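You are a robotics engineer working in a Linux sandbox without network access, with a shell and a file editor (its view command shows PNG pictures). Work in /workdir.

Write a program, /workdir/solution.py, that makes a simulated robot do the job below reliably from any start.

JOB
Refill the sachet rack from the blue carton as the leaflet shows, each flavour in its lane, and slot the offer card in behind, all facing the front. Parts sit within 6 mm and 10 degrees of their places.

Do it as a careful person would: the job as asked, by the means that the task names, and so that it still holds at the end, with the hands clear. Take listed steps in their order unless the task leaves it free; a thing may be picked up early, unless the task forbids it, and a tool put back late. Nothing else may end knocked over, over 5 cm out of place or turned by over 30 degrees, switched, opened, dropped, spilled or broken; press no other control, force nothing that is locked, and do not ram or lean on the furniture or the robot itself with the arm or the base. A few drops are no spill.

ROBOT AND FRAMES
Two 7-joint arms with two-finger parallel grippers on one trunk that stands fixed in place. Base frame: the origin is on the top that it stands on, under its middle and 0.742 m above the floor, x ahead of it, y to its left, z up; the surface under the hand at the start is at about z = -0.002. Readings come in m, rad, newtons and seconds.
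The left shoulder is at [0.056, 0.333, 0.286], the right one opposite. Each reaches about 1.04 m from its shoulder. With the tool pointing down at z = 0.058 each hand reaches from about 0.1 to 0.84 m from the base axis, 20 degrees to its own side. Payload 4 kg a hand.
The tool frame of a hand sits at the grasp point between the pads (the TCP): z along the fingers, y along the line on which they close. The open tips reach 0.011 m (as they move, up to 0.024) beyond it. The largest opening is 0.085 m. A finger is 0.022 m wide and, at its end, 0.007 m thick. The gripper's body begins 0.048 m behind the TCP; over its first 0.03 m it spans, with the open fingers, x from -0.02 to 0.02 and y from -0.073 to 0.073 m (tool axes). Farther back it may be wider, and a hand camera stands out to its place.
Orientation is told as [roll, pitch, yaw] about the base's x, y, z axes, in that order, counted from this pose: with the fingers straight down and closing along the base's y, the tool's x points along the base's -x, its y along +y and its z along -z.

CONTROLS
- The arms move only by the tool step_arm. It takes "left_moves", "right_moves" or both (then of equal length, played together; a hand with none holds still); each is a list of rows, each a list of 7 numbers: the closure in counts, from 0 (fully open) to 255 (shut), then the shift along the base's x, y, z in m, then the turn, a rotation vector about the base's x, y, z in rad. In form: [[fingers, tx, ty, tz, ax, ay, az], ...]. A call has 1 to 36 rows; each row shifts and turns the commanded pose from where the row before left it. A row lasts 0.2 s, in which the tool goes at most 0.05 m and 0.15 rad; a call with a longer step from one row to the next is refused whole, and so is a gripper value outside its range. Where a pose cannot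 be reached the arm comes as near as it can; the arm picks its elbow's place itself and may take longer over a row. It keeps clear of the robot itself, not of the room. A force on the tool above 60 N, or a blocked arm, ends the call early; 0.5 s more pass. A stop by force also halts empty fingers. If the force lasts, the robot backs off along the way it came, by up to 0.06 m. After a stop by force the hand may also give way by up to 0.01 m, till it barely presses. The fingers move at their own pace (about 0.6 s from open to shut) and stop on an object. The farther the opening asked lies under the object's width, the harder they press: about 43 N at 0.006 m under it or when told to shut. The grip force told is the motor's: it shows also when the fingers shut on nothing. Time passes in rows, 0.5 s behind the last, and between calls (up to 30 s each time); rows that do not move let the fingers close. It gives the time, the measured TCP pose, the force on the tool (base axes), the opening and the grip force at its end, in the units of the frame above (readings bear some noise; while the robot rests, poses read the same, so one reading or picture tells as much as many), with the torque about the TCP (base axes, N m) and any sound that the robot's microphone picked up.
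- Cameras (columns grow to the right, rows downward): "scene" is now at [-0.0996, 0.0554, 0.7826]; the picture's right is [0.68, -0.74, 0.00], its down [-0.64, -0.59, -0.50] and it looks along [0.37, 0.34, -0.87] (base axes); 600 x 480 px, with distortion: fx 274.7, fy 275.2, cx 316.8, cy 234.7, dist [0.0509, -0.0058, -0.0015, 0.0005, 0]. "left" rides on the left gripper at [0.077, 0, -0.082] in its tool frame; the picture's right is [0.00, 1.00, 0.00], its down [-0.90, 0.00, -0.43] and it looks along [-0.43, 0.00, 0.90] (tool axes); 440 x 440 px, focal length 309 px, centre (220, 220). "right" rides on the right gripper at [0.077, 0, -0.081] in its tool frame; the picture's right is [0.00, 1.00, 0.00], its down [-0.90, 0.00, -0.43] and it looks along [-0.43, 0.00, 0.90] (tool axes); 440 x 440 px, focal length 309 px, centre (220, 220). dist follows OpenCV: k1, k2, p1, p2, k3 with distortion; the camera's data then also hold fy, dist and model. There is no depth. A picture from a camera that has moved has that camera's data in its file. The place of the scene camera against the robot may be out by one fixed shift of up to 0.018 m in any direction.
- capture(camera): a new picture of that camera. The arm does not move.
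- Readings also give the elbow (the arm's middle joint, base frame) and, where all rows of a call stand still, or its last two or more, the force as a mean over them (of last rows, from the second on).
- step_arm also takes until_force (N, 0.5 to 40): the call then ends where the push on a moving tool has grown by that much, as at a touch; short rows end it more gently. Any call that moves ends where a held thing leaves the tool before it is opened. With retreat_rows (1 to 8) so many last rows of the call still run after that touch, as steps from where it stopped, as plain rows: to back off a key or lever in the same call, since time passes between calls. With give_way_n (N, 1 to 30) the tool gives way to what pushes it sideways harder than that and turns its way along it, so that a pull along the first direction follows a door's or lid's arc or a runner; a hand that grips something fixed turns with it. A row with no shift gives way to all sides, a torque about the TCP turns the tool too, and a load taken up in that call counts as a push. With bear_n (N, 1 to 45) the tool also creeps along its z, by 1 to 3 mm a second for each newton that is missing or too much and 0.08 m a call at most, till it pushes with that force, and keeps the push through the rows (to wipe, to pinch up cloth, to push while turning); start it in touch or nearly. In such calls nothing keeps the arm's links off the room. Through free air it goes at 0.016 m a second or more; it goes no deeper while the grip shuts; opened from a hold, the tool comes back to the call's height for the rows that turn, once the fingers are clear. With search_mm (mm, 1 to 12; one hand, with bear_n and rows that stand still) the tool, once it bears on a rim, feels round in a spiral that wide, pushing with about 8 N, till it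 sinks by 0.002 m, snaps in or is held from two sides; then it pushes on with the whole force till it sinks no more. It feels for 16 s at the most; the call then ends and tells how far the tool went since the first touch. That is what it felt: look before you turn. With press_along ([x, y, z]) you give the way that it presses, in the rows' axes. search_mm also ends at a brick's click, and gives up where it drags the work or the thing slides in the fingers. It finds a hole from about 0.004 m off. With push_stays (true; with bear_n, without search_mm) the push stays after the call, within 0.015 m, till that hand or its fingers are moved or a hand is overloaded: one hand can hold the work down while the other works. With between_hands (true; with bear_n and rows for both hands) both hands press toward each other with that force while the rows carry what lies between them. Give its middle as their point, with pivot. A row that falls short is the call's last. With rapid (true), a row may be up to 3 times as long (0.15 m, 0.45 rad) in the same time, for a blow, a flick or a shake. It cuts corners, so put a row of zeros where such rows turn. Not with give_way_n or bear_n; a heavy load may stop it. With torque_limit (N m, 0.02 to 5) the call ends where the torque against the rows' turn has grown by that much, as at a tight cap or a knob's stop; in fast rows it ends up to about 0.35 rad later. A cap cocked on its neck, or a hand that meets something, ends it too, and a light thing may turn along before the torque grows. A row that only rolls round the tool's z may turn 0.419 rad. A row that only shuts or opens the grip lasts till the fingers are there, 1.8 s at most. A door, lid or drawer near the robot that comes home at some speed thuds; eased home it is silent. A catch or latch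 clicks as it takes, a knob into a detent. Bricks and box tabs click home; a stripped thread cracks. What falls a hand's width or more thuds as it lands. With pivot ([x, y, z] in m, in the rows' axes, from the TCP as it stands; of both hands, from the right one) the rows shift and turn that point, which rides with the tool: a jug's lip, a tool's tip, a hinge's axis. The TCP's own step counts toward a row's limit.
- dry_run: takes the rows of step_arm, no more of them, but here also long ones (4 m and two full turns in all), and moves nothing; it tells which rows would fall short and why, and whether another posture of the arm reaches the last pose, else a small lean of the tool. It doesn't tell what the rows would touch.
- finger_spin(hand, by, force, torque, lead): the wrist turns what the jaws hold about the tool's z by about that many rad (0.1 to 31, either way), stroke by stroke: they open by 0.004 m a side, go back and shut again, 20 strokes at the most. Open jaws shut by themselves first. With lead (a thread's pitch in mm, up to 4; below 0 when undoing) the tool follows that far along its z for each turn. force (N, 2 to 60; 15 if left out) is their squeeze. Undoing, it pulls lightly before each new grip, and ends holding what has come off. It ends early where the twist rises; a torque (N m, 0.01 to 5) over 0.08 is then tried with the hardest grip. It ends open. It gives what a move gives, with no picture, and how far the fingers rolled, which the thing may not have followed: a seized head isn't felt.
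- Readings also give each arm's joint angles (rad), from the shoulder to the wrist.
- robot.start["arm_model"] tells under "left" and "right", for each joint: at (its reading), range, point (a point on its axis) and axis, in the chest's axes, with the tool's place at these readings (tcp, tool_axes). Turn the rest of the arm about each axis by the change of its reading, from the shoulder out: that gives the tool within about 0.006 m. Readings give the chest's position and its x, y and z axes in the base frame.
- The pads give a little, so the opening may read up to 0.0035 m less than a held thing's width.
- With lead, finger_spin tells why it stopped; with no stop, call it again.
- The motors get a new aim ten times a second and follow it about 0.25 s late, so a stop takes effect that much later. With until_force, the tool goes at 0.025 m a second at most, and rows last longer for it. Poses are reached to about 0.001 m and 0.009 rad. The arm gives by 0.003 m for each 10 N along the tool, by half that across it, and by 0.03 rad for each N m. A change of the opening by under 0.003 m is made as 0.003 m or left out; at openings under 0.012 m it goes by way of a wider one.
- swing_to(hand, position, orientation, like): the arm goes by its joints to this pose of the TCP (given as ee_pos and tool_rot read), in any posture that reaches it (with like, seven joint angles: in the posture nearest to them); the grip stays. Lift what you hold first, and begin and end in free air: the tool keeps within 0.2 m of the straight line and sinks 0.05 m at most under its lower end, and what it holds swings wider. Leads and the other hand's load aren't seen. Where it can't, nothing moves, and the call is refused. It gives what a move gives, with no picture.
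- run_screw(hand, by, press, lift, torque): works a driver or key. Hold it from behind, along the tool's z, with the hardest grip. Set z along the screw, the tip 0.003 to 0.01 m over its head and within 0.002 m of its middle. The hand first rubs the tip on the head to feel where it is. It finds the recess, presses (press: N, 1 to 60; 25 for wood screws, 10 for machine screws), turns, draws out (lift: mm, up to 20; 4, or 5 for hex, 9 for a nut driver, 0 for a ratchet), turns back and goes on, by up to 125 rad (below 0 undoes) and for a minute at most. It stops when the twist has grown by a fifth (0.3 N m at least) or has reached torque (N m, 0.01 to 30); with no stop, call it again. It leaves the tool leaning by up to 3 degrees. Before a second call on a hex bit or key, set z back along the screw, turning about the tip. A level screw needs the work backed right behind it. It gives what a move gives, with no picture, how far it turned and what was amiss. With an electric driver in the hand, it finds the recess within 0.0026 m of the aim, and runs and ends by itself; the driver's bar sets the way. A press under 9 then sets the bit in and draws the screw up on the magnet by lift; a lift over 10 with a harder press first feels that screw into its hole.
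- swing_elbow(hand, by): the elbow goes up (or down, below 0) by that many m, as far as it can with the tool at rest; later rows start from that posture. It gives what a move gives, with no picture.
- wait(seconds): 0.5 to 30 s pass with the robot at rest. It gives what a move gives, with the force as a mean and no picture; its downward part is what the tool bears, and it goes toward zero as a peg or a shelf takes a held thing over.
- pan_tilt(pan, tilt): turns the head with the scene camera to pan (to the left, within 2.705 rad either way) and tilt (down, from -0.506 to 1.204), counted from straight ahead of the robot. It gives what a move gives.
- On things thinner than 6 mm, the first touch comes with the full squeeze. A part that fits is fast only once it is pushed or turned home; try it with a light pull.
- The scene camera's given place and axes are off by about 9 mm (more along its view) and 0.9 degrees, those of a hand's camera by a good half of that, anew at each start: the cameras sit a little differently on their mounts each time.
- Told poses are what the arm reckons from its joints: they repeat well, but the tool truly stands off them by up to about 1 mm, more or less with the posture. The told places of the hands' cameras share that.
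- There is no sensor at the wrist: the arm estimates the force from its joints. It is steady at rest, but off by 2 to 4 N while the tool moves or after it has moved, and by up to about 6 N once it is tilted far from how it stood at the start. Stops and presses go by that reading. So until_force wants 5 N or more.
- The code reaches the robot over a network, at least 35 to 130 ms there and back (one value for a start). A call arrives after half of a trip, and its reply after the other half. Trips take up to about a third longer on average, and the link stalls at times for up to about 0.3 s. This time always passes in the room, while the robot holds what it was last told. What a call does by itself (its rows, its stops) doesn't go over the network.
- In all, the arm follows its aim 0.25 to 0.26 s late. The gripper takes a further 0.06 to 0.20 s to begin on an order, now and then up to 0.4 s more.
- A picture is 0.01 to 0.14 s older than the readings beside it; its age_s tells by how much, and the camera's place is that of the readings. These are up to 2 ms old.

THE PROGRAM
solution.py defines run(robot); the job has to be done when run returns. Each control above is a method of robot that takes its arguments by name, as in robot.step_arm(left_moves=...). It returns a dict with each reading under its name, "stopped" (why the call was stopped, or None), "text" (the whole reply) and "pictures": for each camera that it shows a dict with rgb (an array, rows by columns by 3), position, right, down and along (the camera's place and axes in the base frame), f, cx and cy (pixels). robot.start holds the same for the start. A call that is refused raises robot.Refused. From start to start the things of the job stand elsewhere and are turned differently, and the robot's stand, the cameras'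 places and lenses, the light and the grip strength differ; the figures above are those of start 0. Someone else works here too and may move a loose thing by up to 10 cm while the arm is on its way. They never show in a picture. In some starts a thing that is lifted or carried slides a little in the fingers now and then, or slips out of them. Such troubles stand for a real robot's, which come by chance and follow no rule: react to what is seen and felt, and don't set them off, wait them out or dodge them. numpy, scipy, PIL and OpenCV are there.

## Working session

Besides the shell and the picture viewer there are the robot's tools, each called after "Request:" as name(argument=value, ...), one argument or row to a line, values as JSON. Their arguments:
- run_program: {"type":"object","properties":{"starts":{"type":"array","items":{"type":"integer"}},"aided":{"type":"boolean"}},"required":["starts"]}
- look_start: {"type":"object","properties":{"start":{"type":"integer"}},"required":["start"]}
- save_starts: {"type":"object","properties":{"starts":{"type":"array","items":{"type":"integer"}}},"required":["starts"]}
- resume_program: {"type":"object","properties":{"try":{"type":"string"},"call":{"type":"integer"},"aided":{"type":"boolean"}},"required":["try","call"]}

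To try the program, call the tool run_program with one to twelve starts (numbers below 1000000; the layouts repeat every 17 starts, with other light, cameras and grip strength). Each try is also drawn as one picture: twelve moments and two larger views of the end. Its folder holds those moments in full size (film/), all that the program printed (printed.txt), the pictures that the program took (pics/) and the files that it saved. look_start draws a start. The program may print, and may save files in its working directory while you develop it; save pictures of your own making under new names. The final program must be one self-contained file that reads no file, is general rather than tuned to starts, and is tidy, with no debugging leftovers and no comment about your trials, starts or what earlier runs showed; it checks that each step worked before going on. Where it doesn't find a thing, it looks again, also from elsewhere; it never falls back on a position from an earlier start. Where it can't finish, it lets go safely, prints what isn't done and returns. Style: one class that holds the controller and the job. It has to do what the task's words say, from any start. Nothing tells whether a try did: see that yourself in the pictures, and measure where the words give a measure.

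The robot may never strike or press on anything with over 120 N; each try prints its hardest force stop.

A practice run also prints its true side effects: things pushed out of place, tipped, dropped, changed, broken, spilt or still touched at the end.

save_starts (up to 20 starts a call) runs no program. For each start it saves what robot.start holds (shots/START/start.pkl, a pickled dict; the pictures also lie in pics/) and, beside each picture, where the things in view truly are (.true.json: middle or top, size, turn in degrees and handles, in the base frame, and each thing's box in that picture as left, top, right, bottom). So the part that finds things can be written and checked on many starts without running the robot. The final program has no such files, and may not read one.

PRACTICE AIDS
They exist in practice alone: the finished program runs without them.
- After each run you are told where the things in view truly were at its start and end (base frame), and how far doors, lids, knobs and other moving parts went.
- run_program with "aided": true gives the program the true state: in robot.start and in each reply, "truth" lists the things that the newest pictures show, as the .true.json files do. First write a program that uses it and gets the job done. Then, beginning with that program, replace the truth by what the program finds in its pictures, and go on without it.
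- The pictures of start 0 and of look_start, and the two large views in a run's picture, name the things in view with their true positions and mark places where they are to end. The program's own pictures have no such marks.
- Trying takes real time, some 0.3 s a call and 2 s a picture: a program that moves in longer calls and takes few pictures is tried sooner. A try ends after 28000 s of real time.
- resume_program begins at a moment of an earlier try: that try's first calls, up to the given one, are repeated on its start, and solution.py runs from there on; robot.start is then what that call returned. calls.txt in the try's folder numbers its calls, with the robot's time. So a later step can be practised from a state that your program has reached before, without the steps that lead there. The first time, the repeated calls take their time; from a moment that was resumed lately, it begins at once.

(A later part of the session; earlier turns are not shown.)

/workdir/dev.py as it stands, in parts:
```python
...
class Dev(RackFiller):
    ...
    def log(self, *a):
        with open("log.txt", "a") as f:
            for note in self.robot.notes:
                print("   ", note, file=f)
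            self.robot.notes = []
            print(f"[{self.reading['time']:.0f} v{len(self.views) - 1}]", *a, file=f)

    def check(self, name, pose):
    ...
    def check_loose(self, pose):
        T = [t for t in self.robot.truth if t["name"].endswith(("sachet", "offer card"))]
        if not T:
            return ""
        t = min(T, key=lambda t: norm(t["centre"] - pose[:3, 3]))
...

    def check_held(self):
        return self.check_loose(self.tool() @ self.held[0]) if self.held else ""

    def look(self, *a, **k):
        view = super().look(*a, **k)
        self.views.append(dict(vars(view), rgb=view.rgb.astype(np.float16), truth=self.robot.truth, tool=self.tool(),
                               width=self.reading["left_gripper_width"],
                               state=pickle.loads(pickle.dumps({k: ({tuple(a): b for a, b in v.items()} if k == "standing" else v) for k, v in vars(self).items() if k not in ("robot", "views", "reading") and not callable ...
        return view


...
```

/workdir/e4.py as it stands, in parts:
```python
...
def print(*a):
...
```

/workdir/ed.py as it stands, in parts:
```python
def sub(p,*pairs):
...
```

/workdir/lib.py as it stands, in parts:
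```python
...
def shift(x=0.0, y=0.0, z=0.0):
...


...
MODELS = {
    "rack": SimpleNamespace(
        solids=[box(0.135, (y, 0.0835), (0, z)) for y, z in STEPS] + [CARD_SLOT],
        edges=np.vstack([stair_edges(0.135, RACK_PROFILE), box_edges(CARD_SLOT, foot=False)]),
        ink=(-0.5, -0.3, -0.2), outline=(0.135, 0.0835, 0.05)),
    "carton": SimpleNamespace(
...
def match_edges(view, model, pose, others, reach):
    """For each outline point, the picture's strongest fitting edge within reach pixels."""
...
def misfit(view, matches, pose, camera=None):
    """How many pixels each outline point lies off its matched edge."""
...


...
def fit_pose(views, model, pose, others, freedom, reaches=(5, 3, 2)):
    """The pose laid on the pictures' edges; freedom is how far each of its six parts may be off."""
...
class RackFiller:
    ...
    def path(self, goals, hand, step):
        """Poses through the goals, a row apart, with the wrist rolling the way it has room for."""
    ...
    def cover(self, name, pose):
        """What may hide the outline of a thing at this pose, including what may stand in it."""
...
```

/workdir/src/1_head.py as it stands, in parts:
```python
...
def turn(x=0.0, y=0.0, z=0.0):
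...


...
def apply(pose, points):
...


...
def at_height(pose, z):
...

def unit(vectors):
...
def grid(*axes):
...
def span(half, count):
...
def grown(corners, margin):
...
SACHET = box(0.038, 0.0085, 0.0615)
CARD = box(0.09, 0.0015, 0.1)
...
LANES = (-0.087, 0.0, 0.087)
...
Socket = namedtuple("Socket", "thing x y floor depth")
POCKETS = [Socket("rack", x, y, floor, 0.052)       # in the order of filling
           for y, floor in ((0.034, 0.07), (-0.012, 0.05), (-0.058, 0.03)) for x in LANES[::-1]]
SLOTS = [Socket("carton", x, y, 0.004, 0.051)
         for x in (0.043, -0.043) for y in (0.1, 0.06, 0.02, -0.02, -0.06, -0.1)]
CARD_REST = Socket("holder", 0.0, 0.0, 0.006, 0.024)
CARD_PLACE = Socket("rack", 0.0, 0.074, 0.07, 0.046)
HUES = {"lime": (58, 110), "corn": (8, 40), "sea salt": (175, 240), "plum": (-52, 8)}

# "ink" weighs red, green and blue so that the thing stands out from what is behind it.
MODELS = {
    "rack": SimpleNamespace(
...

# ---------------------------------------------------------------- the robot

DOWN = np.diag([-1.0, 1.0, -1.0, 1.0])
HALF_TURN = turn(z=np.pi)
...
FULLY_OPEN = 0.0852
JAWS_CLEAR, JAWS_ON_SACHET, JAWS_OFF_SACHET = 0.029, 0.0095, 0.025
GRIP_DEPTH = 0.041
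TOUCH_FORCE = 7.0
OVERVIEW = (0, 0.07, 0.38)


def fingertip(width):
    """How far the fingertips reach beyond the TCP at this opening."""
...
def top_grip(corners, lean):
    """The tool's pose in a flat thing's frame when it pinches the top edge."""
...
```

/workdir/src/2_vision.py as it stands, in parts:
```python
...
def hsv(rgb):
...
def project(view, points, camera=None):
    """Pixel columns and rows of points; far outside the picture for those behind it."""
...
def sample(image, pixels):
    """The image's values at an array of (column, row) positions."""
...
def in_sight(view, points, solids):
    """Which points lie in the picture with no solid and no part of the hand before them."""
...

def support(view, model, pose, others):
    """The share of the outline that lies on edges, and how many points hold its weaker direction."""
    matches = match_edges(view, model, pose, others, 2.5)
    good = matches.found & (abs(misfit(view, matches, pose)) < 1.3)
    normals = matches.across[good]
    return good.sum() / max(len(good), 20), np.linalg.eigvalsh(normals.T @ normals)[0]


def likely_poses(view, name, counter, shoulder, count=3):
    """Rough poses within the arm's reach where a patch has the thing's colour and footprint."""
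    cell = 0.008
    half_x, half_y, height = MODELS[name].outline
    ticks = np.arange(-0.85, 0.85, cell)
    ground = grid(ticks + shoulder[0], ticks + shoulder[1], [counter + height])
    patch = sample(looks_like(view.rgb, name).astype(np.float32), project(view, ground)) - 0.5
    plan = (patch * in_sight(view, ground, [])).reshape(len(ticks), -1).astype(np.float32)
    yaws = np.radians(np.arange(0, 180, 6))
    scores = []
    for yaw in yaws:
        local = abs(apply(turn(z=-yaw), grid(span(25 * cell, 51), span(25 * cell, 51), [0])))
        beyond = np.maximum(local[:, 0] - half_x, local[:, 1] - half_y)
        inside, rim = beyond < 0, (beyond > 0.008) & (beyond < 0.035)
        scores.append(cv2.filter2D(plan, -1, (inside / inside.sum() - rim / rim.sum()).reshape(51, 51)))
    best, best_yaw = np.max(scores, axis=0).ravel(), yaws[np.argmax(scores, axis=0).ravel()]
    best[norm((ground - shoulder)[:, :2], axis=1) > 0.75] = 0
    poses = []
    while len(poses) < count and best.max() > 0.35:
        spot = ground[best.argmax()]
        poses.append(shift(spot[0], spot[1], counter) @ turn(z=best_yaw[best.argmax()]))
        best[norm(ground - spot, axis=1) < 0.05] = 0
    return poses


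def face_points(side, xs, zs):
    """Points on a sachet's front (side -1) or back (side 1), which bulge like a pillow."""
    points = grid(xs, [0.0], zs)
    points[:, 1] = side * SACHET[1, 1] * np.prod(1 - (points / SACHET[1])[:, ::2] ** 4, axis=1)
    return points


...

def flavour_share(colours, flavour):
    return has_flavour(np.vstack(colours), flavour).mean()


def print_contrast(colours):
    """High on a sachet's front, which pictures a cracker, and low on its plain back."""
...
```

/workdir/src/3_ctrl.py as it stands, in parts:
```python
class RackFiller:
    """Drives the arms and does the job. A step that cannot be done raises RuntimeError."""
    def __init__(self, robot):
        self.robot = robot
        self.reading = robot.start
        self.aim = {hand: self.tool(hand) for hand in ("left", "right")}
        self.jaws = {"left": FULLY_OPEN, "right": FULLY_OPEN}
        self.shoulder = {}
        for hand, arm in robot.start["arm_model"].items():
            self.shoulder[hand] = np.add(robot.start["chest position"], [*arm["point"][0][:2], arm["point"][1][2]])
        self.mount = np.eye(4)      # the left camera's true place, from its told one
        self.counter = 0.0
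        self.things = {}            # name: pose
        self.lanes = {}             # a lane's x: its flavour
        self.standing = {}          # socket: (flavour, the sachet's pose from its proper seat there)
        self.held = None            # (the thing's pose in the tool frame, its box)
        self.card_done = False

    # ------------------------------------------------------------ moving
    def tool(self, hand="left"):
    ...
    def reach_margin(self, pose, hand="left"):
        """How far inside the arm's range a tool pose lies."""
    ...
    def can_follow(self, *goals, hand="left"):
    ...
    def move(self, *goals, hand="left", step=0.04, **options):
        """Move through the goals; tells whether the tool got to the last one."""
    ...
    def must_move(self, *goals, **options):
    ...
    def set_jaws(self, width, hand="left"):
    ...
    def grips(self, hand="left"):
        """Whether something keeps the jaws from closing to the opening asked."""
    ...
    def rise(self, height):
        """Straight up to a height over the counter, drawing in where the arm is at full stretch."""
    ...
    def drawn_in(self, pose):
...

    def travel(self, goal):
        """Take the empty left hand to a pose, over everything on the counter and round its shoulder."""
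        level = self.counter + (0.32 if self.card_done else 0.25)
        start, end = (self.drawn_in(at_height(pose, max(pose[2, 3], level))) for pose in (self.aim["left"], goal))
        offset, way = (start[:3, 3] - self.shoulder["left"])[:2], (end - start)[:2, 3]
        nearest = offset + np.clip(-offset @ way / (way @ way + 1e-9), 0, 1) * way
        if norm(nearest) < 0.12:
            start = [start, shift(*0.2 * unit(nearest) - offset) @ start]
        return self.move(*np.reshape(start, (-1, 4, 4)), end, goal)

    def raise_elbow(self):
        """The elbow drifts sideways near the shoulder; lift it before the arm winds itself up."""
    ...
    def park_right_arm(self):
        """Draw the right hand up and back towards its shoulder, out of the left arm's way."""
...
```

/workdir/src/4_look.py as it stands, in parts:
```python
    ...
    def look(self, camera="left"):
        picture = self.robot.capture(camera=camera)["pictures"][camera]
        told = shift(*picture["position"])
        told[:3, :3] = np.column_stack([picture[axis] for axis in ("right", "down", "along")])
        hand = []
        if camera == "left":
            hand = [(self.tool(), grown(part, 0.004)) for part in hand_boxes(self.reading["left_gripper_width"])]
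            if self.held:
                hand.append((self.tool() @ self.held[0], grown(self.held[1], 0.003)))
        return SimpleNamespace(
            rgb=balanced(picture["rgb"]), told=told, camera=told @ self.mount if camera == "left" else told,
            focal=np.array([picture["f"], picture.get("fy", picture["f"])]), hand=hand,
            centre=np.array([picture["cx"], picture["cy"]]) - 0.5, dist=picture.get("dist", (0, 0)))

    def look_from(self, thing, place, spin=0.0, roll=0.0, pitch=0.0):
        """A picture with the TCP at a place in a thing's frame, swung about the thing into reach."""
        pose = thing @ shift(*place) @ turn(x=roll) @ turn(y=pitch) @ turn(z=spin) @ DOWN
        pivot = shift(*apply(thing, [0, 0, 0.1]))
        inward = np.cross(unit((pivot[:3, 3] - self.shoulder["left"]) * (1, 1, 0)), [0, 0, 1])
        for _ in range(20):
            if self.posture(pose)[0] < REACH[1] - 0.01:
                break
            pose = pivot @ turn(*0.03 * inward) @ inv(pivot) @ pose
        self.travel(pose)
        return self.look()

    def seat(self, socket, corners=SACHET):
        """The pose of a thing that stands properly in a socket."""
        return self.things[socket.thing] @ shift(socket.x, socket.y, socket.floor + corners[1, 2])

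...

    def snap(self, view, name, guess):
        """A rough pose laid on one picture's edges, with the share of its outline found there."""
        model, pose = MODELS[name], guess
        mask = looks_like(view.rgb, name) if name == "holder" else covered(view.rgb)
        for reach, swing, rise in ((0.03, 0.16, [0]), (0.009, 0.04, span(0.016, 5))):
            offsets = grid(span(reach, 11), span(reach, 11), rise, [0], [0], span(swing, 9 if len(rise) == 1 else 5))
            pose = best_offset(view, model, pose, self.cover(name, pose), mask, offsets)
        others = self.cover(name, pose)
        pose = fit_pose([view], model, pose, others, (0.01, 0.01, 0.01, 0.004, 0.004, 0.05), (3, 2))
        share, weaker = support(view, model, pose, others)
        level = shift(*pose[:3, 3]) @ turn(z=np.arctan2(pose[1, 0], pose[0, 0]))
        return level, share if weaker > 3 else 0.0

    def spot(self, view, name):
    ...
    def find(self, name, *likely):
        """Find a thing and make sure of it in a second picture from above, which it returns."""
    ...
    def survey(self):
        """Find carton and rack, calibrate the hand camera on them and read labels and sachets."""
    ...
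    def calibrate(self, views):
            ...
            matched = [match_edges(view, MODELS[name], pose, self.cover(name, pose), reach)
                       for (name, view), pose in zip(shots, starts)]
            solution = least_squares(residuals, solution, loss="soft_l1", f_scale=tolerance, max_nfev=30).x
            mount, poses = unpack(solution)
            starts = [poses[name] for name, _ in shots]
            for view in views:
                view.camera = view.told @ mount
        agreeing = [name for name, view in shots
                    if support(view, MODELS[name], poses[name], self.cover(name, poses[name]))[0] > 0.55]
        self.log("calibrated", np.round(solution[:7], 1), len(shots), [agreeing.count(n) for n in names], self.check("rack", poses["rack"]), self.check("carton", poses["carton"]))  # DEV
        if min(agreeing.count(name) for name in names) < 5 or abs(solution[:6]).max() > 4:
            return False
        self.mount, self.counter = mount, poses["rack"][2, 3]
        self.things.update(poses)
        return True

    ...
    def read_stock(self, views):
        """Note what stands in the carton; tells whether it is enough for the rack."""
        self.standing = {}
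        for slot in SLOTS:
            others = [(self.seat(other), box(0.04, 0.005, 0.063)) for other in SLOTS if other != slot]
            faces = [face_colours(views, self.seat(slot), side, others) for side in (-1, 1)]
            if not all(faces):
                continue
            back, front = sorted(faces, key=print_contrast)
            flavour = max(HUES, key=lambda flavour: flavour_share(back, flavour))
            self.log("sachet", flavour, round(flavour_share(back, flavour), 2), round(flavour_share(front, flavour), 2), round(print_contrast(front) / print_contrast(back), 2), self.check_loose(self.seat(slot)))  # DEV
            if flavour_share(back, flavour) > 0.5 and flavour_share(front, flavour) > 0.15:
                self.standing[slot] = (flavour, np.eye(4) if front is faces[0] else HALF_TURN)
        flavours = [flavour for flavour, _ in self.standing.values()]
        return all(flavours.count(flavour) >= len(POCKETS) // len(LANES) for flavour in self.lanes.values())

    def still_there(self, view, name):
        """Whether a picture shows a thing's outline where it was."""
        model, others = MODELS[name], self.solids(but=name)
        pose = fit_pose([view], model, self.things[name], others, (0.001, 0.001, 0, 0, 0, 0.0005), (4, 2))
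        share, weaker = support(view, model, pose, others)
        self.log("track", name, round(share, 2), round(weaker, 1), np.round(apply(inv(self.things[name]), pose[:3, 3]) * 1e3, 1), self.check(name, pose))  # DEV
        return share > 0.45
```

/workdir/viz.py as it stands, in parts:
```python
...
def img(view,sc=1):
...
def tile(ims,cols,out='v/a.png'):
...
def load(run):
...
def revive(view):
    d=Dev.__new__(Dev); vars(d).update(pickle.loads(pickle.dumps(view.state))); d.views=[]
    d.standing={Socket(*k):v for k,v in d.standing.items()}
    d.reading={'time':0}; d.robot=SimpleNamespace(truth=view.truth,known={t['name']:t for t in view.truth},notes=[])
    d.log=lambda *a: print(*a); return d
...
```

```bash
cd /workdir && python3 summ.py 012; grep -h elbow runs/012_start16/log.txt | cut -c1-200 | head; grep -h -E "sachet |calibr" runs/012_start19/log.txt | cut -c1-150
```

```text
== 012_start16 [308 v54] EN placed 7 worst 2.5 slides [] [-0. 0.5 -1. ] [-0.8 0.2 -1. ] cal 1
     SOUND heard: thud
    [54 v13] EVENT lost sea salt [-0.302 -0.012 0.261]
    [62 v17] EVENT strays []
    [191 v30] EVENT lost lime [-0.087 -0.012 0.261]
    [198 v34] EVENT strays [('lime biscuit sachet', array([-0.054, 0.008, 0.139]), 85)]
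     SOUND heard: thud
    [240 v38] EVENT lost corn [-0.207 0.055 0.261]
    [247 v42] EVENT strays []
== 012_start19 [322 v54] EN placed 7 worst 2.7 slides [] [-0.3 -1. -0.9] [-0.8 -0.3 -0.9] cal 1
     SOUND heard: thud
    [60 v13] EVENT lost sea salt [-0.091 0.034 0.261]
    [73 v17] EVENT strays [('sea salt cracker sachet', array([-0.169, 0.035, 0.124]), 9)]
     SOUND heard: thud
    [254 v36] EVENT lost corn [-0.029 -0.058 0.261]
    [262 v40] EVENT strays [('corn cracker sachet', array([-0.064, -0.052, 0.121]), 90)]
    [278 v41] EVENT lost lime [-0.177 -0.058 0.261]
    [286 v45] EVENT strays []
[64 v17] elbow [-1.025, 0.475, -0.534, 1.67, 0.269, 1.07, -0.517]
[66 v17] elbow [-0.915, 0.447, -0.37, 1.674, 0.18, 1.054, -0.435] [0. 0. 0.] time: 65.5
[97 v20] elbow [-0.728, 0.738, -0.473, 1.189, 0.321, 1.29, -0.651]
[98 v20] elbow [-0.681, 0.721, -0.372, 1.19, 0.25, 1.278, -0.604] [ 0.0001 -0.0005  0.0004] time: 98.5
[155 v26] elbow [-1.227, 0.661, -0.66, 1.403, 0.412, 1.216, -0.396]
[156 v26] elbow [-1.038, 0.592, -0.312, 1.412, 0.187, 1.166, -0.22] [ 0.0002 -0.0001  0.0003] time: 156.2
[202 v34] elbow [-0.974, 0.752, -0.661, 1.274, 0.283, 1.515, -0.585]
[204 v34] elbow [-0.822, 0.684, -0.347, 1.285, 0.099, 1.485, -0.429] [-0.0001  0.      0.0006] time: 203.7
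[228 v37] elbow [-0.909, 0.562, -0.66, 1.571, 0.37, 1.133, -0.761]
[230 v37] elbow [-0.648, 0.485, -0.236, 1.581, 0.124, 1.087, -0.546] [ 0.     -0.0002  0.0001] time: 230.0
[36 v12] calibrated [ 0.6  0.  -1.5 -0.2  1.   0.8 -0.5] 18 [9, 8] err [-0.3 -1.  -0.9] yaw -0.54 err [-0.8 -0.3 -0.9] yaw -0.35
[36 v12] sachet sea salt 0.01 0.04 9.63 corn true-est [  0.5 -39.6   0.4] yaw 0.3 tilt 0
[36 v12] sachet corn 1.0 1.0 5.13 corn true-est [0.5 0.4 0.4] yaw 0.3 tilt 0
[36 v12] sachet sea salt 0.75 0.65 2.55 sea  true-est [0.2 0.4 0.4] yaw 0.3 tilt 0
[36 v12] sachet corn 1.0 0.98 1.97 corn true-est [ 0.4 -0.4  0.4] yaw -179.7 tilt 0
[36 v12] sachet plum 0.96 0.53 2.09 plum true-est [0.9 0.2 0.4] yaw 0.3 tilt 0
[36 v12] sachet lime 0.99 0.37 4.24 lime true-est [0.5 0.2 0.4] yaw 0.3 tilt 0
[36 v12] sachet lime 1.0 0.37 6.31 lime true-est [ 0.3 -0.1  0.4] yaw -179.7 tilt 0
[36 v12] sachet sea salt 0.98 0.7 4.14 sea  true-est [0.7 0.5 0.4] yaw 0.3 tilt 0
[36 v12] sachet plum 1.0 0.63 2.49 plum true-est [0.4 0.5 0.4] yaw 0.3 tilt 0
[36 v12] sachet lime 0.99 0.41 4.67 lime true-est [ 0.6 -0.3  0.4] yaw 0.3 tilt 0
[36 v12] sachet sea salt 0.91 0.73 2.75 sea  true-est [ 0.2 -0.3  0.4] yaw -179.7 tilt 0
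[36 v12] sachet corn 1.0 1.0 2.99 corn true-est [0.7 0.3 0.4] yaw 0.3 tilt 0
```

```bash
cd /workdir && python3 - <<'E'
from viz import *
ims=[]
for run,idx in (('012_start16',[15,32,40]),('012_start19',[15,38,43])):
    V=load(run)
    for i in idx:
        for j in (i-1,i+1):
            im=img(V[j]); cv2.putText(im,f'{run[-2:]}:{j}',(3,14),0,.5,(0,255,255)); ims.append(im)
tile(ims,4)
E
```

```text
(no output)
```

View /workdir/v/a.png

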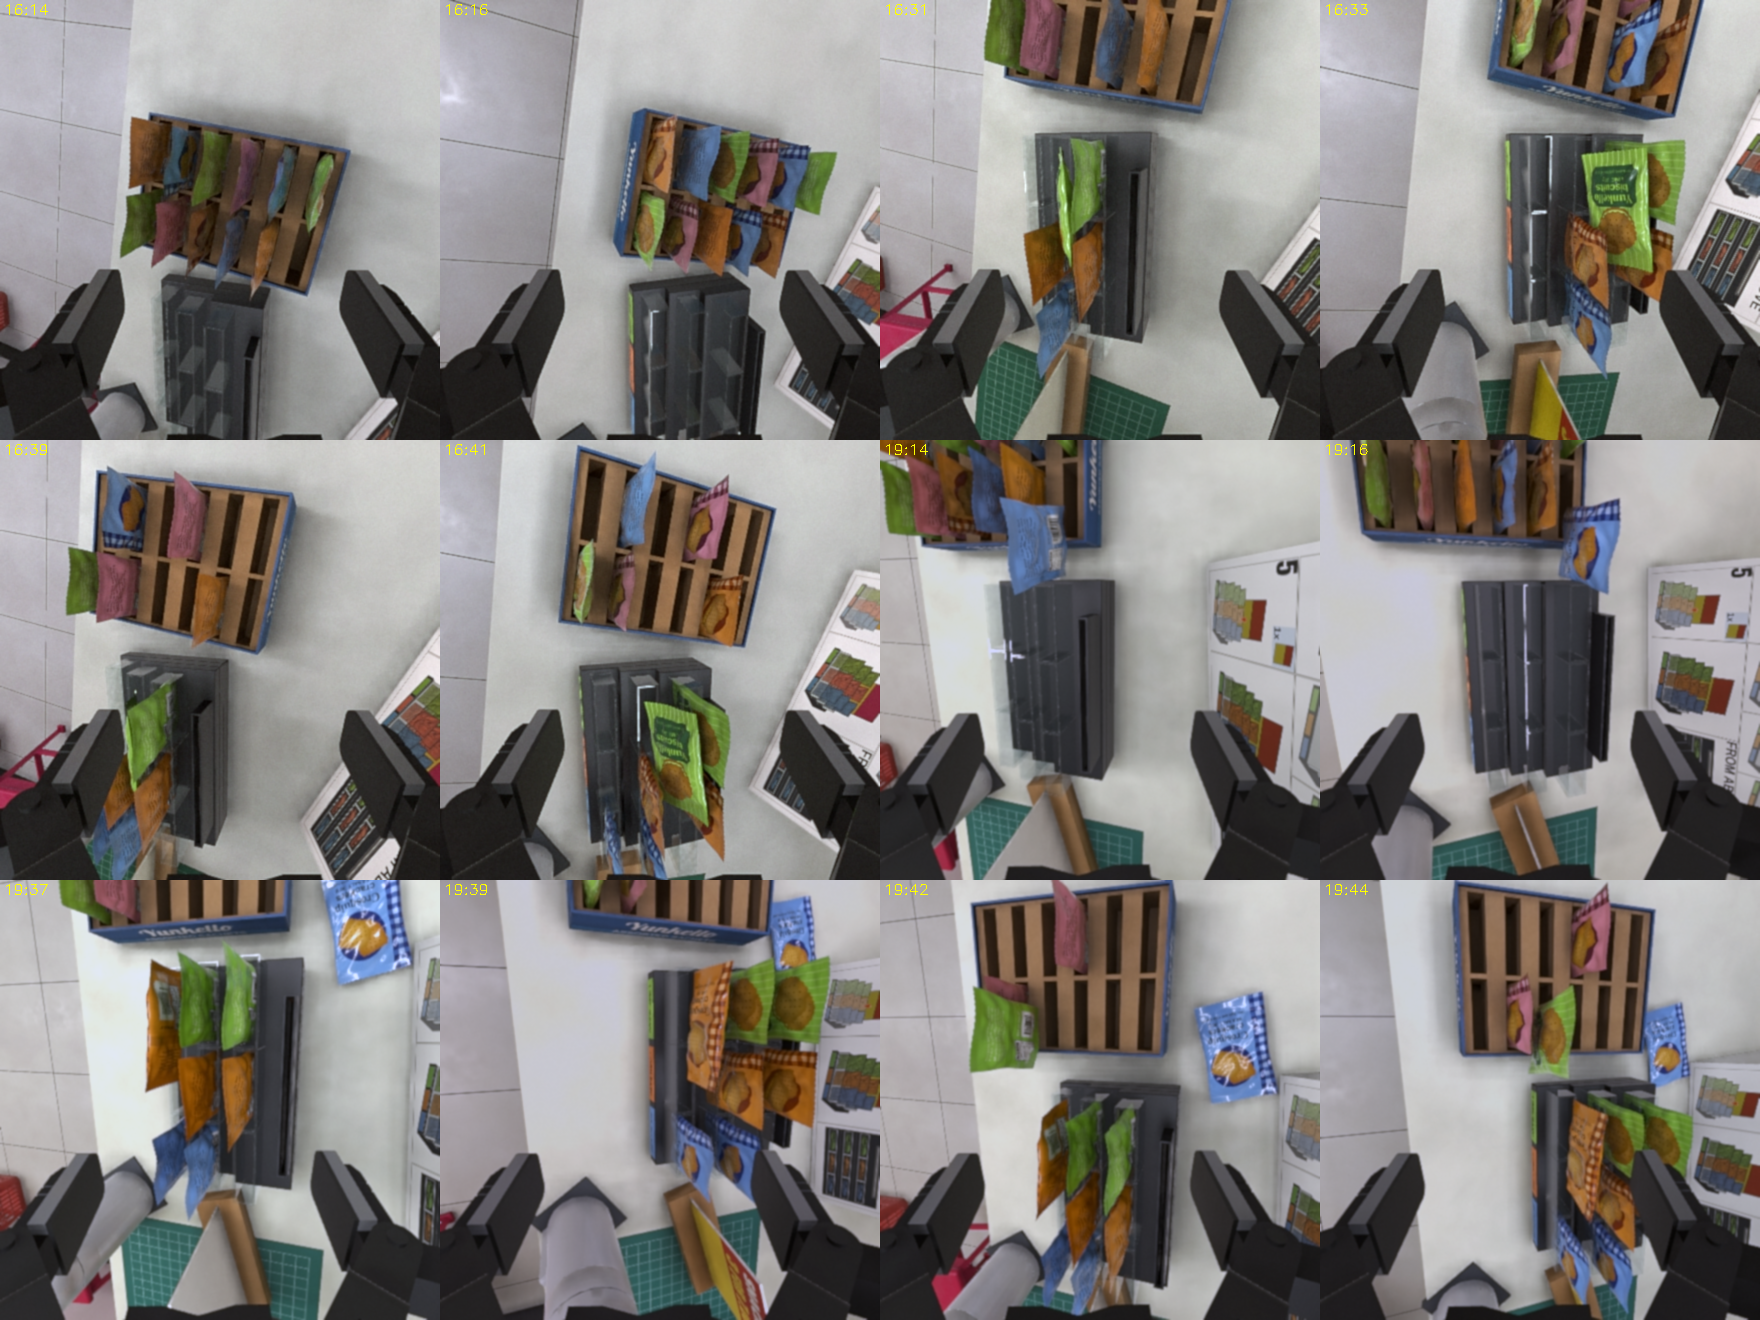

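```bash
cd /workdir && cat > t10.py <<'E'
from viz import *
import glob, scipy.linalg as sl
rng=np.random.default_rng(0)
def score(d,view,name,pose):
    d.things[name]=pose
    model,others=MODELS[name],d.cover(name,pose)
    p=fit_pose([view],model,pose,others,(0.001,0.001,0,0,0,0.0005),(4,2))
    m=match_edges(view,model,p,others,2.5)
    good=m.found&(abs(misfit(view,m,p))<1.3)
    A=m.across[good].T@m.across[good];B=m.across.T@m.across
    return good.mean(),sl.eigvalsh(A,B+1e-3*np.eye(2))[0],np.linalg.eigvalsh(B)[0],norm((p-pose)[:3,3])*1e3
R={}
for run in sorted(glob.glob('runs/010_*'))+sorted(glob.glob('runs/012_*')):
    V=load(run[5:]); L=open(run+'/log.txt').read().splitlines()
    T=[(int(l.split(' v')[1].split(']')[0]),l.split('track ')[1].split()[0]) for l in L if 'track' in l]
    T+=[(int(l.split(' v')[1].split(']')[0])+1,'holder') for l in L if '] card ' in l]
    for i,name in T:
        if i>=len(V): continue
        d=revive(V[i]); p=d.things[name]
        key=name+('C' if d.held and d.held[1][1,0]>.05 else '')
        R.setdefault(key,[]).append(score(d,V[i],name,p))
        a=rng.integers(8)*np.pi/4; r=rng.uniform(.008,.1)
        R.setdefault(key+' moved',[]).append(score(d,V[i],name,p@shift(r*np.cos(a),r*np.sin(a))))
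for k,v in R.items():
    print(k,len(v)); print(np.round(np.percentile(v,[0,3,10,50,90,97,100],axis=0).T,2))
E
python3 t10.py; python3 - <<'E'
import sys; sys.path.insert(0,'/workdir')
import os; os.chdir('/workdir')
from viz import *
V=load('012_start19')
print([t for t in V[42].truth if t.get('tilt',0)>8])
E
```

```text
carton 122
[[ 0.58  0.71  0.82  0.93  1.    1.    1.  ]
 [ 0.34  0.58  0.65  0.88  1.    1.    1.  ]
 [ 8.87 10.17 11.44 23.32 36.65 47.43 52.69]
 [ 0.12  0.16  0.24  0.77  2.08  2.75  4.09]]
carton moved 122
[[ 0.    0.    0.    0.19  0.48  0.59  0.74]
 [-0.   -0.   -0.    0.    0.11  0.36  0.71]
 [ 1.89  4.77  9.52 18.42 34.78 40.29 51.51]
 [ 0.    0.    0.    0.6   2.93  3.78  4.78]]
rack 115
[[ 0.53  0.67  0.74  1.    1.    1.    1.  ]
 [ 0.02  0.33  0.39  0.99  1.    1.    1.  ]
 [ 0.14  0.15  1.98 10.9  42.6  43.41 43.56]
 [ 0.03  0.08  0.14  0.6   1.54  2.7   3.76]]
rack moved 115
[[ 0.    0.    0.    0.11  0.65  0.89  1.  ]
 [-0.   -0.   -0.    0.    0.14  0.24  0.7 ]
 [-0.    0.19  2.45 14.86 36.08 43.11 46.32]
 [ 0.    0.    0.    0.75  2.81  3.71  4.74]]
rackC 12
[[ 0.71  0.75  0.85  1.    1.    1.    1.  ]
 [ 0.65  0.7   0.81  1.    1.    1.    1.  ]
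 [ 0.94  0.95  0.95  0.97  8.8  13.12 14.88]
 [ 0.07  0.07  0.07  0.31  1.07  1.54  1.76]]
rackC moved 12
[[ 0.    0.    0.    0.08  0.2   0.25  0.28]
 [-0.   -0.   -0.    0.    0.04  0.16  0.22]
 [ 0.    0.32  1.05 10.31 23.52 32.73 37.14]
 [ 0.    0.    0.    1.14  4.06  4.34  4.46]]
holder 12
[[ 0.97  0.97  0.97  1.    1.    1.    1.  ]
 [ 0.86  0.86  0.86  1.    1.    1.    1.  ]
 [12.08 12.1  12.14 13.65 15.04 15.81 16.15]
 [ 0.27  0.28  0.29  0.47  0.8   0.98  1.07]]
holder moved 12
[[ 0.    0.    0.    0.07  0.73  0.76  0.77]
 [ 0.    0.    0.    0.    0.01  0.01  0.02]
 [ 5.15  5.8   7.11 13.08 20.74 21.09 21.23]
 [ 0.    0.    0.    0.13  0.75  2.9   3.94]]
[{'name': 'sea salt cracker sachet', 'centre': [0.574, 0.463, 0.004], 'size': [0.076, 0.017, 0.123], 'yaw': 159.0, 'tilt': 90, 'foot_top_z': [-0.004, 0.013]}, {'name': 'corn cracker sachet', 'centre': [0.343, 0.482, 0.116], 'size': [0.076, 0.017, 0.123], 'yaw': 157.0, 'tilt': 90, 'foot_top_z': [0.078, 0.154]}]
```

```bash
cd /workdir && cp -r src src_old1 && python3 - <<'E'
from ed import sub
sub('src/1_head.py',
('''CARD_PLACE = Socket("rack", 0.0, 0.074, 0.07, 0.046)
''','''CARD_PLACE = Socket("rack", 0.0, 0.074, 0.07, 0.046)

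# What stands in a socket: "card" or a flavour, and its pose from the proper seat there.
Item = namedtuple("Item", "kind offset")
'''),
('''# ---------------------------------------------------------------- the robot
''','''
def shape(kind):
    return CARD if kind == "card" else SACHET


def sockets_for(kind):
    return [CARD_REST, CARD_PLACE] if kind == "card" else SLOTS + POCKETS


# ---------------------------------------------------------------- the robot
'''),
('JAWS_CLEAR, JAWS_ON_SACHET, JAWS_OFF_SACHET = 0.029, 0.0095, 0.025','JAWS_CLEAR, JAWS_ON_SACHET = 0.029, 0.0095'),
('OVERVIEW = (0, 0.07, 0.38)\n','''OVERVIEW = (0, 0.07, 0.38)
SACHET_RETRIES = [(x, 0) for x in (0, 0.006, -0.008, 0.009, -0.012, 0.003, -0.003)] + [(0, 0.007), (0, -0.007)]
CARD_RETRIES = [(x, y) for x in (0, 0.0035, -0.0035) for y in (0, 0.0025, -0.0025)] + [(0.007, 0), (-0.007, 0)]
'''))
sub('src/2_vision.py',
(('def support(','def likely_poses'),'''def support(view, model, pose, others):
    """The share of the outline that lies on edges, in all and in its weaker direction."""
    matches = match_edges(view, model, pose, others, 2.5)
    good = matches.found & (abs(misfit(view, matches, pose)) < 1.3)
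    weaker, possible = (np.linalg.eigvalsh(normals.T @ normals)[0]
                        for normals in (matches.across[good], matches.across))
    return SimpleNamespace(share=good.sum() / max(len(good), 20), weaker_count=weaker,
                           weaker_share=weaker / (possible + 1e-3))


'''),
(('def face_points(','def flavour_share'),'''def face_points(side, xs, zs, corners=SACHET):
    """Points on the front (side -1) or back (side 1), which bulge like a pillow; 1 is at the edge."""
    points = grid(xs, [0.0], zs)
    points[:, 1] = side * np.prod(1 - points[:, ::2] ** 4, axis=1)
    return points * corners[1]


def face_colours(views, pose, side, others, corners=SACHET):
    """For each view that shows enough of it, the colours on the upper part of a face."""
    points = apply(pose, face_points(side, span(0.84, 24), np.linspace(0.39, 0.9, 12), corners))
    colours = [sample(view.rgb, project(view, points))[in_sight(view, points, others)] for view in views
               if side * unit(view.camera[:3, 3] - points.mean(0)) @ pose[:3, 1] > 0.25]
    return [seen for seen in colours if len(seen) > 50]


'''))
sub('src/3_ctrl.py',
('''        self.standing = {}          # socket: (flavour, the sachet's pose from its proper seat there)
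        self.held = None            # (the thing's pose in the tool frame, its box)
        self.card_done = False
''','''        self.standing = {}          # socket: item
        self.held = None            # the item in the left hand, with its pose in the tool frame
'''),
('''    def travel(self, goal):
        """Take the empty left hand to a pose, over everything on the counter and round its shoulder."""
        level = self.counter + (0.32 if self.card_done else 0.25)
''','''    def overhang(self):
        """How far the held item reaches beyond the fingertips."""
        return 2 * shape(self.held.kind)[1, 2] - GRIP_DEPTH if self.held else 0.0

    def travel(self, goal):
        """Take the left hand to a pose, over everything on the counter and round its shoulder."""
        level = self.counter + (0.32 if CARD_PLACE in self.standing else 0.25) + self.overhang()
'''))
sub('src/4_look.py',
('hand.append((self.tool() @ self.held[0], grown(self.held[1], 0.003)))','hand.append((self.tool() @ self.held.offset, grown(shape(self.held.kind), 0.003)))'),
('pose = thing @ shift(*place) @ turn(x=roll) @ turn(y=pitch) @ turn(z=spin) @ DOWN','pose = thing @ shift(*place) @ shift(z=self.overhang()) @ turn(x=roll) @ turn(y=pitch) @ turn(z=spin) @ DOWN'),
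(('    def seat(','    def snap('),'''    def seat(self, socket):
        """The pose of an item that stands properly in a socket."""
        corners = CARD if socket in sockets_for("card") else SACHET
        return self.things[socket.thing] @ shift(socket.x, socket.y, socket.floor + corners[1, 2])

    def pose_in(self, socket):
        return self.seat(socket) @ self.standing[socket].offset

    def solids(self, but=None):
        """Pose and box of all that is known to stand on the counter, but one thing or one socket's item."""
        return ([(pose, solid) for name, pose in self.things.items() if name != but for solid in MODELS[name].solids]
                + [(self.pose_in(socket), shape(item.kind)) for socket, item in self.standing.items() if socket != but])

    def cover(self, name, pose):
        """What may hide the outline of a thing at this pose, including what may stand in it."""
        known, self.things = self.things, {**self.things, name: pose}
        solids = self.solids(but=name)
        if name == "carton" and not self.standing:
            solids += [(self.seat(slot), SACHET) for slot in SLOTS]
        if name == "holder":
            solids.append((self.seat(CARD_REST), grown(CARD, 0.003)))
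        self.things = known
        return solids

'''),
('''        share, weaker = support(view, model, pose, others)
        level = shift(*pose[:3, 3]) @ turn(z=np.arctan2(pose[1, 0], pose[0, 0]))
        return level, share if weaker > 3 else 0.0
''','''        found = support(view, model, pose, others)
        level = shift(*pose[:3, 3]) @ turn(z=np.arctan2(pose[1, 0], pose[0, 0]))
        return level, found.share if found.weaker_count > 3 else 0.0
'''),
('self.cover(name, poses[name]))[0] > 0.55]','self.cover(name, poses[name])).share > 0.55]'),
('self.standing[slot] = (flavour, np.eye(4) if front is faces[0] else HALF_TURN)','self.standing[slot] = Item(flavour, np.eye(4) if front is faces[0] else HALF_TURN)'),
('flavours = [flavour for flavour, _ in self.standing.values()]','flavours = [item.kind for item in self.standing.values()]'),
(('    def still_there(',None),'''    def views_round(self, pose):
        """Three pictures from above a pose, high enough to clear the card if it stands there."""
        return [self.look_from(pose, *vantage) for vantage in (
            ((0, 0.09, 0.3), -1.0), ((0, 0.04, 0.3), 0, -0.15), ((0, -0.04, 0.3), 0, 0.15))]

    def locate(self, name, likely):
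        """Find a thing and measure its pose with the calibrated camera; returns the pictures used."""
        self.find(name, likely)
        rough = self.things[name]
        views = self.views_round(rough)
        self.things[name] = fit_pose(views, MODELS[name], rough, self.cover(name, rough), (0.005, 0.005, 0, 0, 0, 0.03))
        self.log("located", name, self.check(name, self.things[name]))  # DEV
        return views

    def still_there(self, name):
        """Whether a new picture shows a thing's outline where it was."""
        view, model, others = self.look(), MODELS[name], self.cover(name, self.things[name])
        pose = fit_pose([view], model, self.things[name], others, (0.001, 0.001, 0, 0, 0, 0.0005), (4, 2))
        found = support(view, model, pose, others)
        self.log("track" if found.share > 0.45 and found.weaker_share > 0.3 else "EVENT track", name, round(found.share, 2), round(found.weaker_share, 2), np.round(apply(inv(self.things[name]), pose[:3, 3]) * 1e3, 1), self.check(name, pose))  # DEV
        return found.share > 0.45 and found.weaker_share > 0.3

    def read_card(self, socket, views):
        """Note how the card stands in a socket and which way it faces, if the pictures show it there."""
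        self.standing.pop(socket, None)
        model, others = MODELS["card"], self.solids()
        pose = fit_pose(views, model, self.seat(socket), others, (0.004, 0.002, 0.001, 0.02, 0.003, 0.01), (14, 8, 4, 2))
        faces = [face_colours(views, pose, side, others, CARD) for side in (-1, 1)]
        self.log("card", self.check_loose(pose), [round(support(v, model, pose, others).share, 2) for v in views], [np.round(np.median(hsv(np.vstack(f)), axis=1), 2) for f in faces if f], np.round(apply(inv(self.seat(socket)), pose[:3, 3]) * 1e3, 1))  # DEV
        if all(faces) and np.mean([support(view, model, pose, others).share for view in views]) > 0.45:
            front, back = (hsv(np.vstack(face))[1].mean() for face in faces)
            self.standing[socket] = Item("card", inv(self.seat(socket)) @ (pose if front > back else pose @ HALF_TURN))

    def sachet_stands(self, socket, flavour):
        """Whether a sachet of this flavour is seen to stand at its full depth in a socket."""
        view = self.look_from(self.things[socket.thing], (socket.x, socket.y + 0.08, 0.28), 0, -0.3)
        back, above = (face_colours([view], shift(z=z) @ self.seat(socket), 1, self.solids(but=socket)) for z in (0, 0.05))
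        self.log("placed", self.check_loose(self.seat(socket)), [round(flavour_share(f, flavour), 2) for f in (back, above) if f], round(print_contrast(back), 2) if back else "")  # DEV
        return bool(back) and flavour_share(back, flavour) > 0.5

'''))
open('src/6_job.py','w').write('''    # ------------------------------------------------------------ handling

    def best_grip(self, corners, stations):
        """The top pinch, leaning as little as it can, with which the arm reaches all the stations."""
        usual = stations[0][:3, 0] @ self.things["rack"][:3, 0] > 0
        options = []
        for lean, reverse in product(span(0.42, 15), (False, True)):
            grip = (HALF_TURN if reverse == usual else np.eye(4)) @ top_grip(corners, lean)
            margin = min(self.reach_margin(pose @ grip) for pose in stations)
            options.append((abs(lean) + 0.3 * reverse - 30 * min(margin, 0.012), grip))
        for cost, grip in sorted(options, key=lambda option: option[0])[:16]:
            if self.can_follow(*[pose @ grip for pose in stations]):
                self.log("grip", round(cost + 0.36, 2), np.round(grip[0, ::2], 2))  # DEV
                return grip
        raise RuntimeError("no grip reaches both the item and its place")

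    def carry_route(self, start, target, corners):
        """An item's way from where it is: up, to the rack's end, then along the target's row."""
        rack = self.things["rack"]
        aside = apply(inv(rack), start[:3, 3])[0]
        end = np.copysign(0.14 + corners[1, 0], aside)
        tops = [self.seat(other)[2, 3] + SACHET[1, 2] for other in SLOTS + POCKETS if other in self.standing
                and (other in SLOTS or abs(aside) < 0.16 or (other.y == target.y and (other.x - target.x) * end > 0))]
        level = max(tops + [self.counter + 0.125]) + 0.028 + corners[1, 2]
        return [at_height(pose, level) for pose in (start, rack @ shift(end, target.y), self.seat(target))]

    def pinch(self, kind, pose, grip, width):
        """Close in on an item from just before it and close the jaws; tells whether it is held."""
        self.move(pose @ grip, step=0.01, until_force=TOUCH_FORCE)
        if norm((self.tool() - pose @ grip)[:3, 3]) < 0.008:
            self.set_jaws(width)
            self.held = Item(kind, inv(self.aim["left"]) @ pose) if self.grips() else None
        self.log("pinch" if self.held else "EVENT no pinch", self.reading["left_gripper_width"], self.reading["left_grasp_force"], self.check_held())  # DEV
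        return self.held is not None

    def still_held(self):
        if not self.grips():
            self.log("EVENT lost", np.round(apply(inv(self.things["rack"]), self.tool()[:3, 3]), 3)) if self.held else None  # DEV
            self.held = None
        return self.held is not None

    def let_go(self):
        self.set_jaws(min(max(self.reading["left_gripper_width"] + 0.012, 0.02), FULLY_OPEN))
        self.held = None
        self.move(self.drawn_in(shift(z=0.07) @ self.aim["left"]), step=0.02)

    def pick(self, source, target):
        """Draw an item out of its socket with a grip that suits the target; tells whether it is held."""
        kind = self.standing[source].kind
        for found_anew in (False, True):
            stands = self.pose_in(source)
            route = self.carry_route(stands, target, shape(kind))
            grip = self.best_grip(shape(kind), [route[0], stands, *route, self.seat(target)])
            self.jaws["left"] = JAWS_CLEAR
            self.travel(shift(z=0.1) @ stands @ grip)
            self.raise_elbow()
            if self.still_there(source.thing) or found_anew:
                break
            self.locate(source.thing, self.things[source.thing])
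        self.must_move(shift(z=GRIP_DEPTH + 0.01) @ stands @ grip)
        del self.standing[source]
        if self.pinch(kind, stands, grip, 0.0 if kind == "card" else JAWS_ON_SACHET):
            self.move(shift(z=source.depth + 0.005) @ stands @ grip, step=0.015)
        else:
            self.let_go()
        return self.still_held()

    def lower_into(self, socket):
        """Lower the held item into a socket; off a rim, it tries again a little aside."""
        kind, in_tool = self.held
        foot = [0, 0, shape(kind)[0, 2]]
        for x, y in CARD_RETRIES if kind == "card" else SACHET_RETRIES:
            goal = self.seat(socket) @ shift(x, y)
            self.move(shift(z=socket.depth + 0.025) @ goal @ inv(in_tool), step=0.02)
            if not self.still_held():
                break
            self.log("above", self.check_held())  # DEV
            way = apply(goal, foot) - apply(self.tool() @ in_tool, foot) - [0, 0, 0.002]
            self.move(shift(*way) @ self.aim["left"], step=0.005, until_force=TOUCH_FORCE)
            short = (self.tool() @ in_tool)[2, 3] - goal[2, 3]
            self.log("lower", x, y, round(short, 4), self.check_held())  # DEV
            if self.still_held() and short < socket.depth - 0.015:
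                return True
        return False

    def deliver(self, target):
        """Carry the held item to its place in the rack and leave it there; tells whether it went in."""
        kind, in_tool = self.held
        for found_anew in (False, True):
            route = self.carry_route(self.aim["left"] @ in_tool, target, shape(kind))
            self.move(*[pose @ inv(in_tool) for pose in route], step=0.03)
            if self.still_held() and (self.still_there("rack") or found_anew) and self.lower_into(target):
                self.let_go()
                self.standing[target] = Item(kind, np.eye(4))
                return True
            if found_anew or not self.still_held():
                return False
            self.locate("rack", self.things["rack"])

    def put_back(self):
        """Get rid of a held item: into a free socket where it came from, or else onto what is below."""
        if not self.still_held():
            return
        kind, in_tool = self.held
        free = [socket for socket in sockets_for(kind) if socket.thing != "rack" and socket not in self.standing]
        socket = max(free, key=lambda socket: min(self.reach_margin(self.seat(socket) @ inv(in_tool)), 0.05))
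        self.travel(shift(z=socket.depth + 0.025) @ self.seat(socket) @ inv(in_tool))
        if self.still_held() and self.lower_into(socket):
            self.standing[socket] = Item(kind, np.eye(4))
        self.let_go()

    # ------------------------------------------------------------ the job

    def wanted(self, target):
        return "card" if target == CARD_PLACE else self.lanes[target.x]

    def is_done(self, socket):
        item = self.standing.get(socket)
        return item is not None and socket.thing == "rack" and item.kind == self.wanted(socket) and item.offset[0, 0] > 0

    def source_of(self, kind):
        """Where to take the next item from: a misplaced one first, then those that need the most room."""
        if kind == "card" and CARD_PLACE not in self.standing:
            likely = self.things.get("holder", self.things["rack"] @ shift(x=0.25))
            self.read_card(CARD_REST, self.locate("holder", likely))
        sources = [socket for socket, item in self.standing.items() if item.kind == kind and not self.is_done(socket)]
        return min(sources, default=None, key=lambda socket: (
            socket.thing != "rack", self.standing[socket].offset[0, 0] > 0,
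            -norm(self.seat(socket)[:3, 3] - self.shoulder["left"])))

    def confirm(self, target):
        """Look whether the item just let go stands in its place, and strike it off if it does not."""
        kind = self.wanted(target)
        if kind == "card":
            self.read_card(target, self.views_round(self.seat(target) @ shift(z=CARD[0, 2])))
        elif not self.sachet_stands(target, kind):
            del self.standing[target]
        return target in self.standing

    def fill(self, target):
        kind = self.wanted(target)
        for _ in range(4):
            self.jaws["left"] = FULLY_OPEN
            source = self.source_of(kind)
            if source is None:
                raise RuntimeError(f"no {kind} is left to take")
            if not (self.pick(source, target) and self.deliver(target) and self.confirm(target)):
                if self.held:
                    self.put_back()
                else:
                    self.recover(kind, target)
            if self.is_done(target):
                return

    def recover(self, kind, target):
        self.jaws["left"] = FULLY_OPEN
        frame = at_height(shift(*(self.aim["left"] - self.things["rack"])[:3, 3]) @ self.things["rack"], self.counter)
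        views = [self.look_from(frame, *v) for v in (((0.02, 0.13, 0.33), 0, -0.35, 0.2), ((-0.1, 0.05, 0.33),), ((-0.1, -0.05, 0.33),), ((0.02, -0.13, 0.33), 0, 0.35, 0.2), ((0.13, 0, 0.33), 0, 0, 0.45))]
        self.log("EVENT strays", kind, [(t["name"], np.round(apply(inv(self.things["rack"]), t["centre"]), 3), t["tilt"]) for t in self.robot.truth if kind in t["name"] and t.get("tilt", 0) > 8])  # DEV
        raise RuntimeError(f"a {kind} slipped away")

    def run(self):
        targets = POCKETS + [CARD_PLACE]
        troubles = (RuntimeError, self.robot.Refused)
        try:
            self.park_right_arm()
            self.survey()
            for target in targets:
                try:
                    self.fill(target)
                except troubles as trouble:
                    print(f"Skipping a place: {trouble}.")
                    self.log("SAY", trouble)  # DEV
                    self.put_back()
        except troubles as trouble:
            print(f"Giving up: {trouble}.")
            self.log("SAY", trouble)  # DEV
        with suppress(*troubles):
            self.rise(0.35)
        for target in targets:
            if not self.is_done(target):
                print(f"Not done: {describe(target)}.")


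def run(robot):
    RackFiller(robot).run()
''')
sub('src/1_head.py',('''def sockets_for(kind):''','''def describe(target):
    if target == CARD_PLACE:
        return "the offer card"
    row, lane = divmod(POCKETS.index(target), len(LANES))
    return f"the {('right', 'middle', 'left')[lane]} sachet of the {('back', 'middle', 'front')[row]} row"


def sockets_for(kind):'''))
sub('dev.py',('self.tool() @ self.held[0]','self.tool() @ self.held.offset'),
 ('{tuple(a): b for a, b in v.items()} if k == "standing" else v','{tuple(a): tuple(b) for a, b in v.items()} if k == "standing" else tuple(v) if k == "held" and v else v'))
sub('viz.py',('d.standing={Socket(*k):v for k,v in d.standing.items()}','d.standing={Socket(*k):Item(*v) for k,v in d.standing.items()}; d.held=Item(*d.held) if d.held else None'))
E
./build.sh dev
```

```text
(no output)
```

Request:
run_program(
  starts=[13,24],
  aided=true,
)

```text
start 13: the program ran to its end; ended at 295 s after 174 calls; force stops 0; side effects: none; picture: runs/013_start13/film.png
truly, at the start (base frame, m): sachet rack middle [0.394, 0.296, 0.055], turned -139.0 degrees; corn cracker sachet middle [0.567, 0.601, 0.059], turned -147.0 degrees; lime biscuit sachet middle [0.495, 0.554, 0.059], turned -147.0 degrees; sea salt cracker sachet middle [0.589, 0.568, 0.059], turned 33.0 degrees; lime biscuit sachet middle [0.61, 0.534, 0.059], turned -147.0 degrees; corn cracker sachet middle [0.538, 0.487, 0.059], turned 33.0 degrees; sea salt cracker sachet middle [0.56, 0.454, 0.059], turned -147.0 degrees; sea salt cracker sachet middle [0.654, 0.467, 0.059], turned -147.0 degrees; corn cracker sachet middle [0.582, 0.42, 0.059], turned -147.0 degrees; lime biscuit sachet middle [0.676, 0.434, 0.059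], turned 33.0 degrees; offer card middle [0.136, 0.183, 0.1], turned -158.0 degrees; plum cracker sachet middle [0.517, 0.521, 0.059], turned -147.0 degrees; sachet rack leaflet middle [0.555, 0.076, 0.126], turned -147.0 degrees; blue refill carton middle [0.585, 0.494, 0.025], turned -147.0 degrees; plum cracker sachet middle [0.632, 0.501, 0.059], turned -147.0 degrees; card holder middle [0.136, 0.184, 0.009], turned -158.0 degrees
truly, at the end (base frame, m): sachet rack middle [0.394, 0.296, 0.055], turned -139.0 degrees; corn cracker sachet middle [0.385, 0.305, 0.105], turned -139.0 degrees; lime biscuit sachet middle [0.42, 0.396, 0.085], turned -139.0 degrees; sea salt cracker sachet middle [0.352, 0.212, 0.125], turned -139.0 degrees; lime biscuit sachet middle [0.45, 0.362, 0.105], turned -139.0 degrees; corn cracker sachet middle [0.417, 0.269, 0.125], turned -139.0 degrees; sea salt cracker sachet middle [0.321, 0.245, 0.105], turned -139.0 degrees; corn cracker sachet middle [0.354, 0.338, 0.085], turned -138.0 degrees; lime biscuit sachet middle [0.482, 0.327, 0.125], turned -139.0 degrees; offer card middle [0.136, 0.183, 0.1], turned -158.0 degrees; card holder middle [0.136, 0.184, 0.009], turned -158.0 degrees
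Skipping a place: no card is left to take.
Not done: the offer card.

start 24: the program ran to its end; ended at 121 s after 195 calls; force stops 0; side effects: none; picture: runs/013_start24/film.png
truly, at the start (base frame, m): sachet rack middle [0.304, 0.375, 0.057], turned -117.0 degrees; corn cracker sachet middle [0.362, 0.742, 0.061], turned -122.0 degrees; lime biscuit sachet middle [0.316, 0.67, 0.061], turned -122.0 degrees; sea salt cracker sachet middle [0.395, 0.721, 0.061], turned 58.0 degrees; lime biscuit sachet middle [0.429, 0.7, 0.061], turned -122.0 degrees; corn cracker sachet middle [0.383, 0.627, 0.061], turned 58.0 degrees; sea salt cracker sachet middle [0.417, 0.606, 0.061], turned -122.0 degrees; sea salt cracker sachet middle [0.497, 0.657, 0.061], turned -122.0 degrees; corn cracker sachet middle [0.451, 0.584, 0.061], turned -122.0 degrees; lime biscuit sachet middle [0.531, 0.635, 0.061], turned 58.0 degrees; offer card middle [0.13, 0.157, 0.102], turned -136.0 degrees; plum cracker sachet middle [0.349, 0.648, 0.061], turned -122.0 degrees; sachet rack leaflet middle [0.525, 0.179, 0.128], turned -124.0 degrees; plum cracker sachet middle [0.463, 0.678, 0.061], turned -122.0 degrees; blue refill carton middle [0.423, 0.653, 0.027], turned -122.0 degrees; card holder middle [0.128, 0.159, 0.011], turned -136.0 degrees
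truly, at the end (base frame, m): sachet rack middle [0.304, 0.375, 0.057], turned -117.0 degrees; sea salt cracker sachet middle [0.294, 0.283, 0.127], turned -117.0 degrees; offer card middle [0.13, 0.157, 0.102], turned -136.0 degrees; card holder middle [0.128, 0.159, 0.011], turned -136.0 degrees
Skipping a place: no grip reaches both the item and its place.
Skipping a place: no grip reaches both the item and its place.
Skipping a place: no grip reaches both the item and its place.
Skipping a place: no grip reaches both the item and its place.
Skipping a place: no grip reaches both the item and its place.
Skipping a place: no grip reaches both the item and its place.
Skipping a place: no grip reaches both the item and its place.
Skipping a place: no card is left to take.
Not done: the middle sachet of the back row.
Not done: the left sachet of the back row.
Not done: the middle sachet of the middle row.
Not done: the left sachet of the middle row.
Not done: the right sachet of the front row.
Not done: the middle sachet of the front row.
Not done: the left sachet of the front row.
Not done: the offer card.
```

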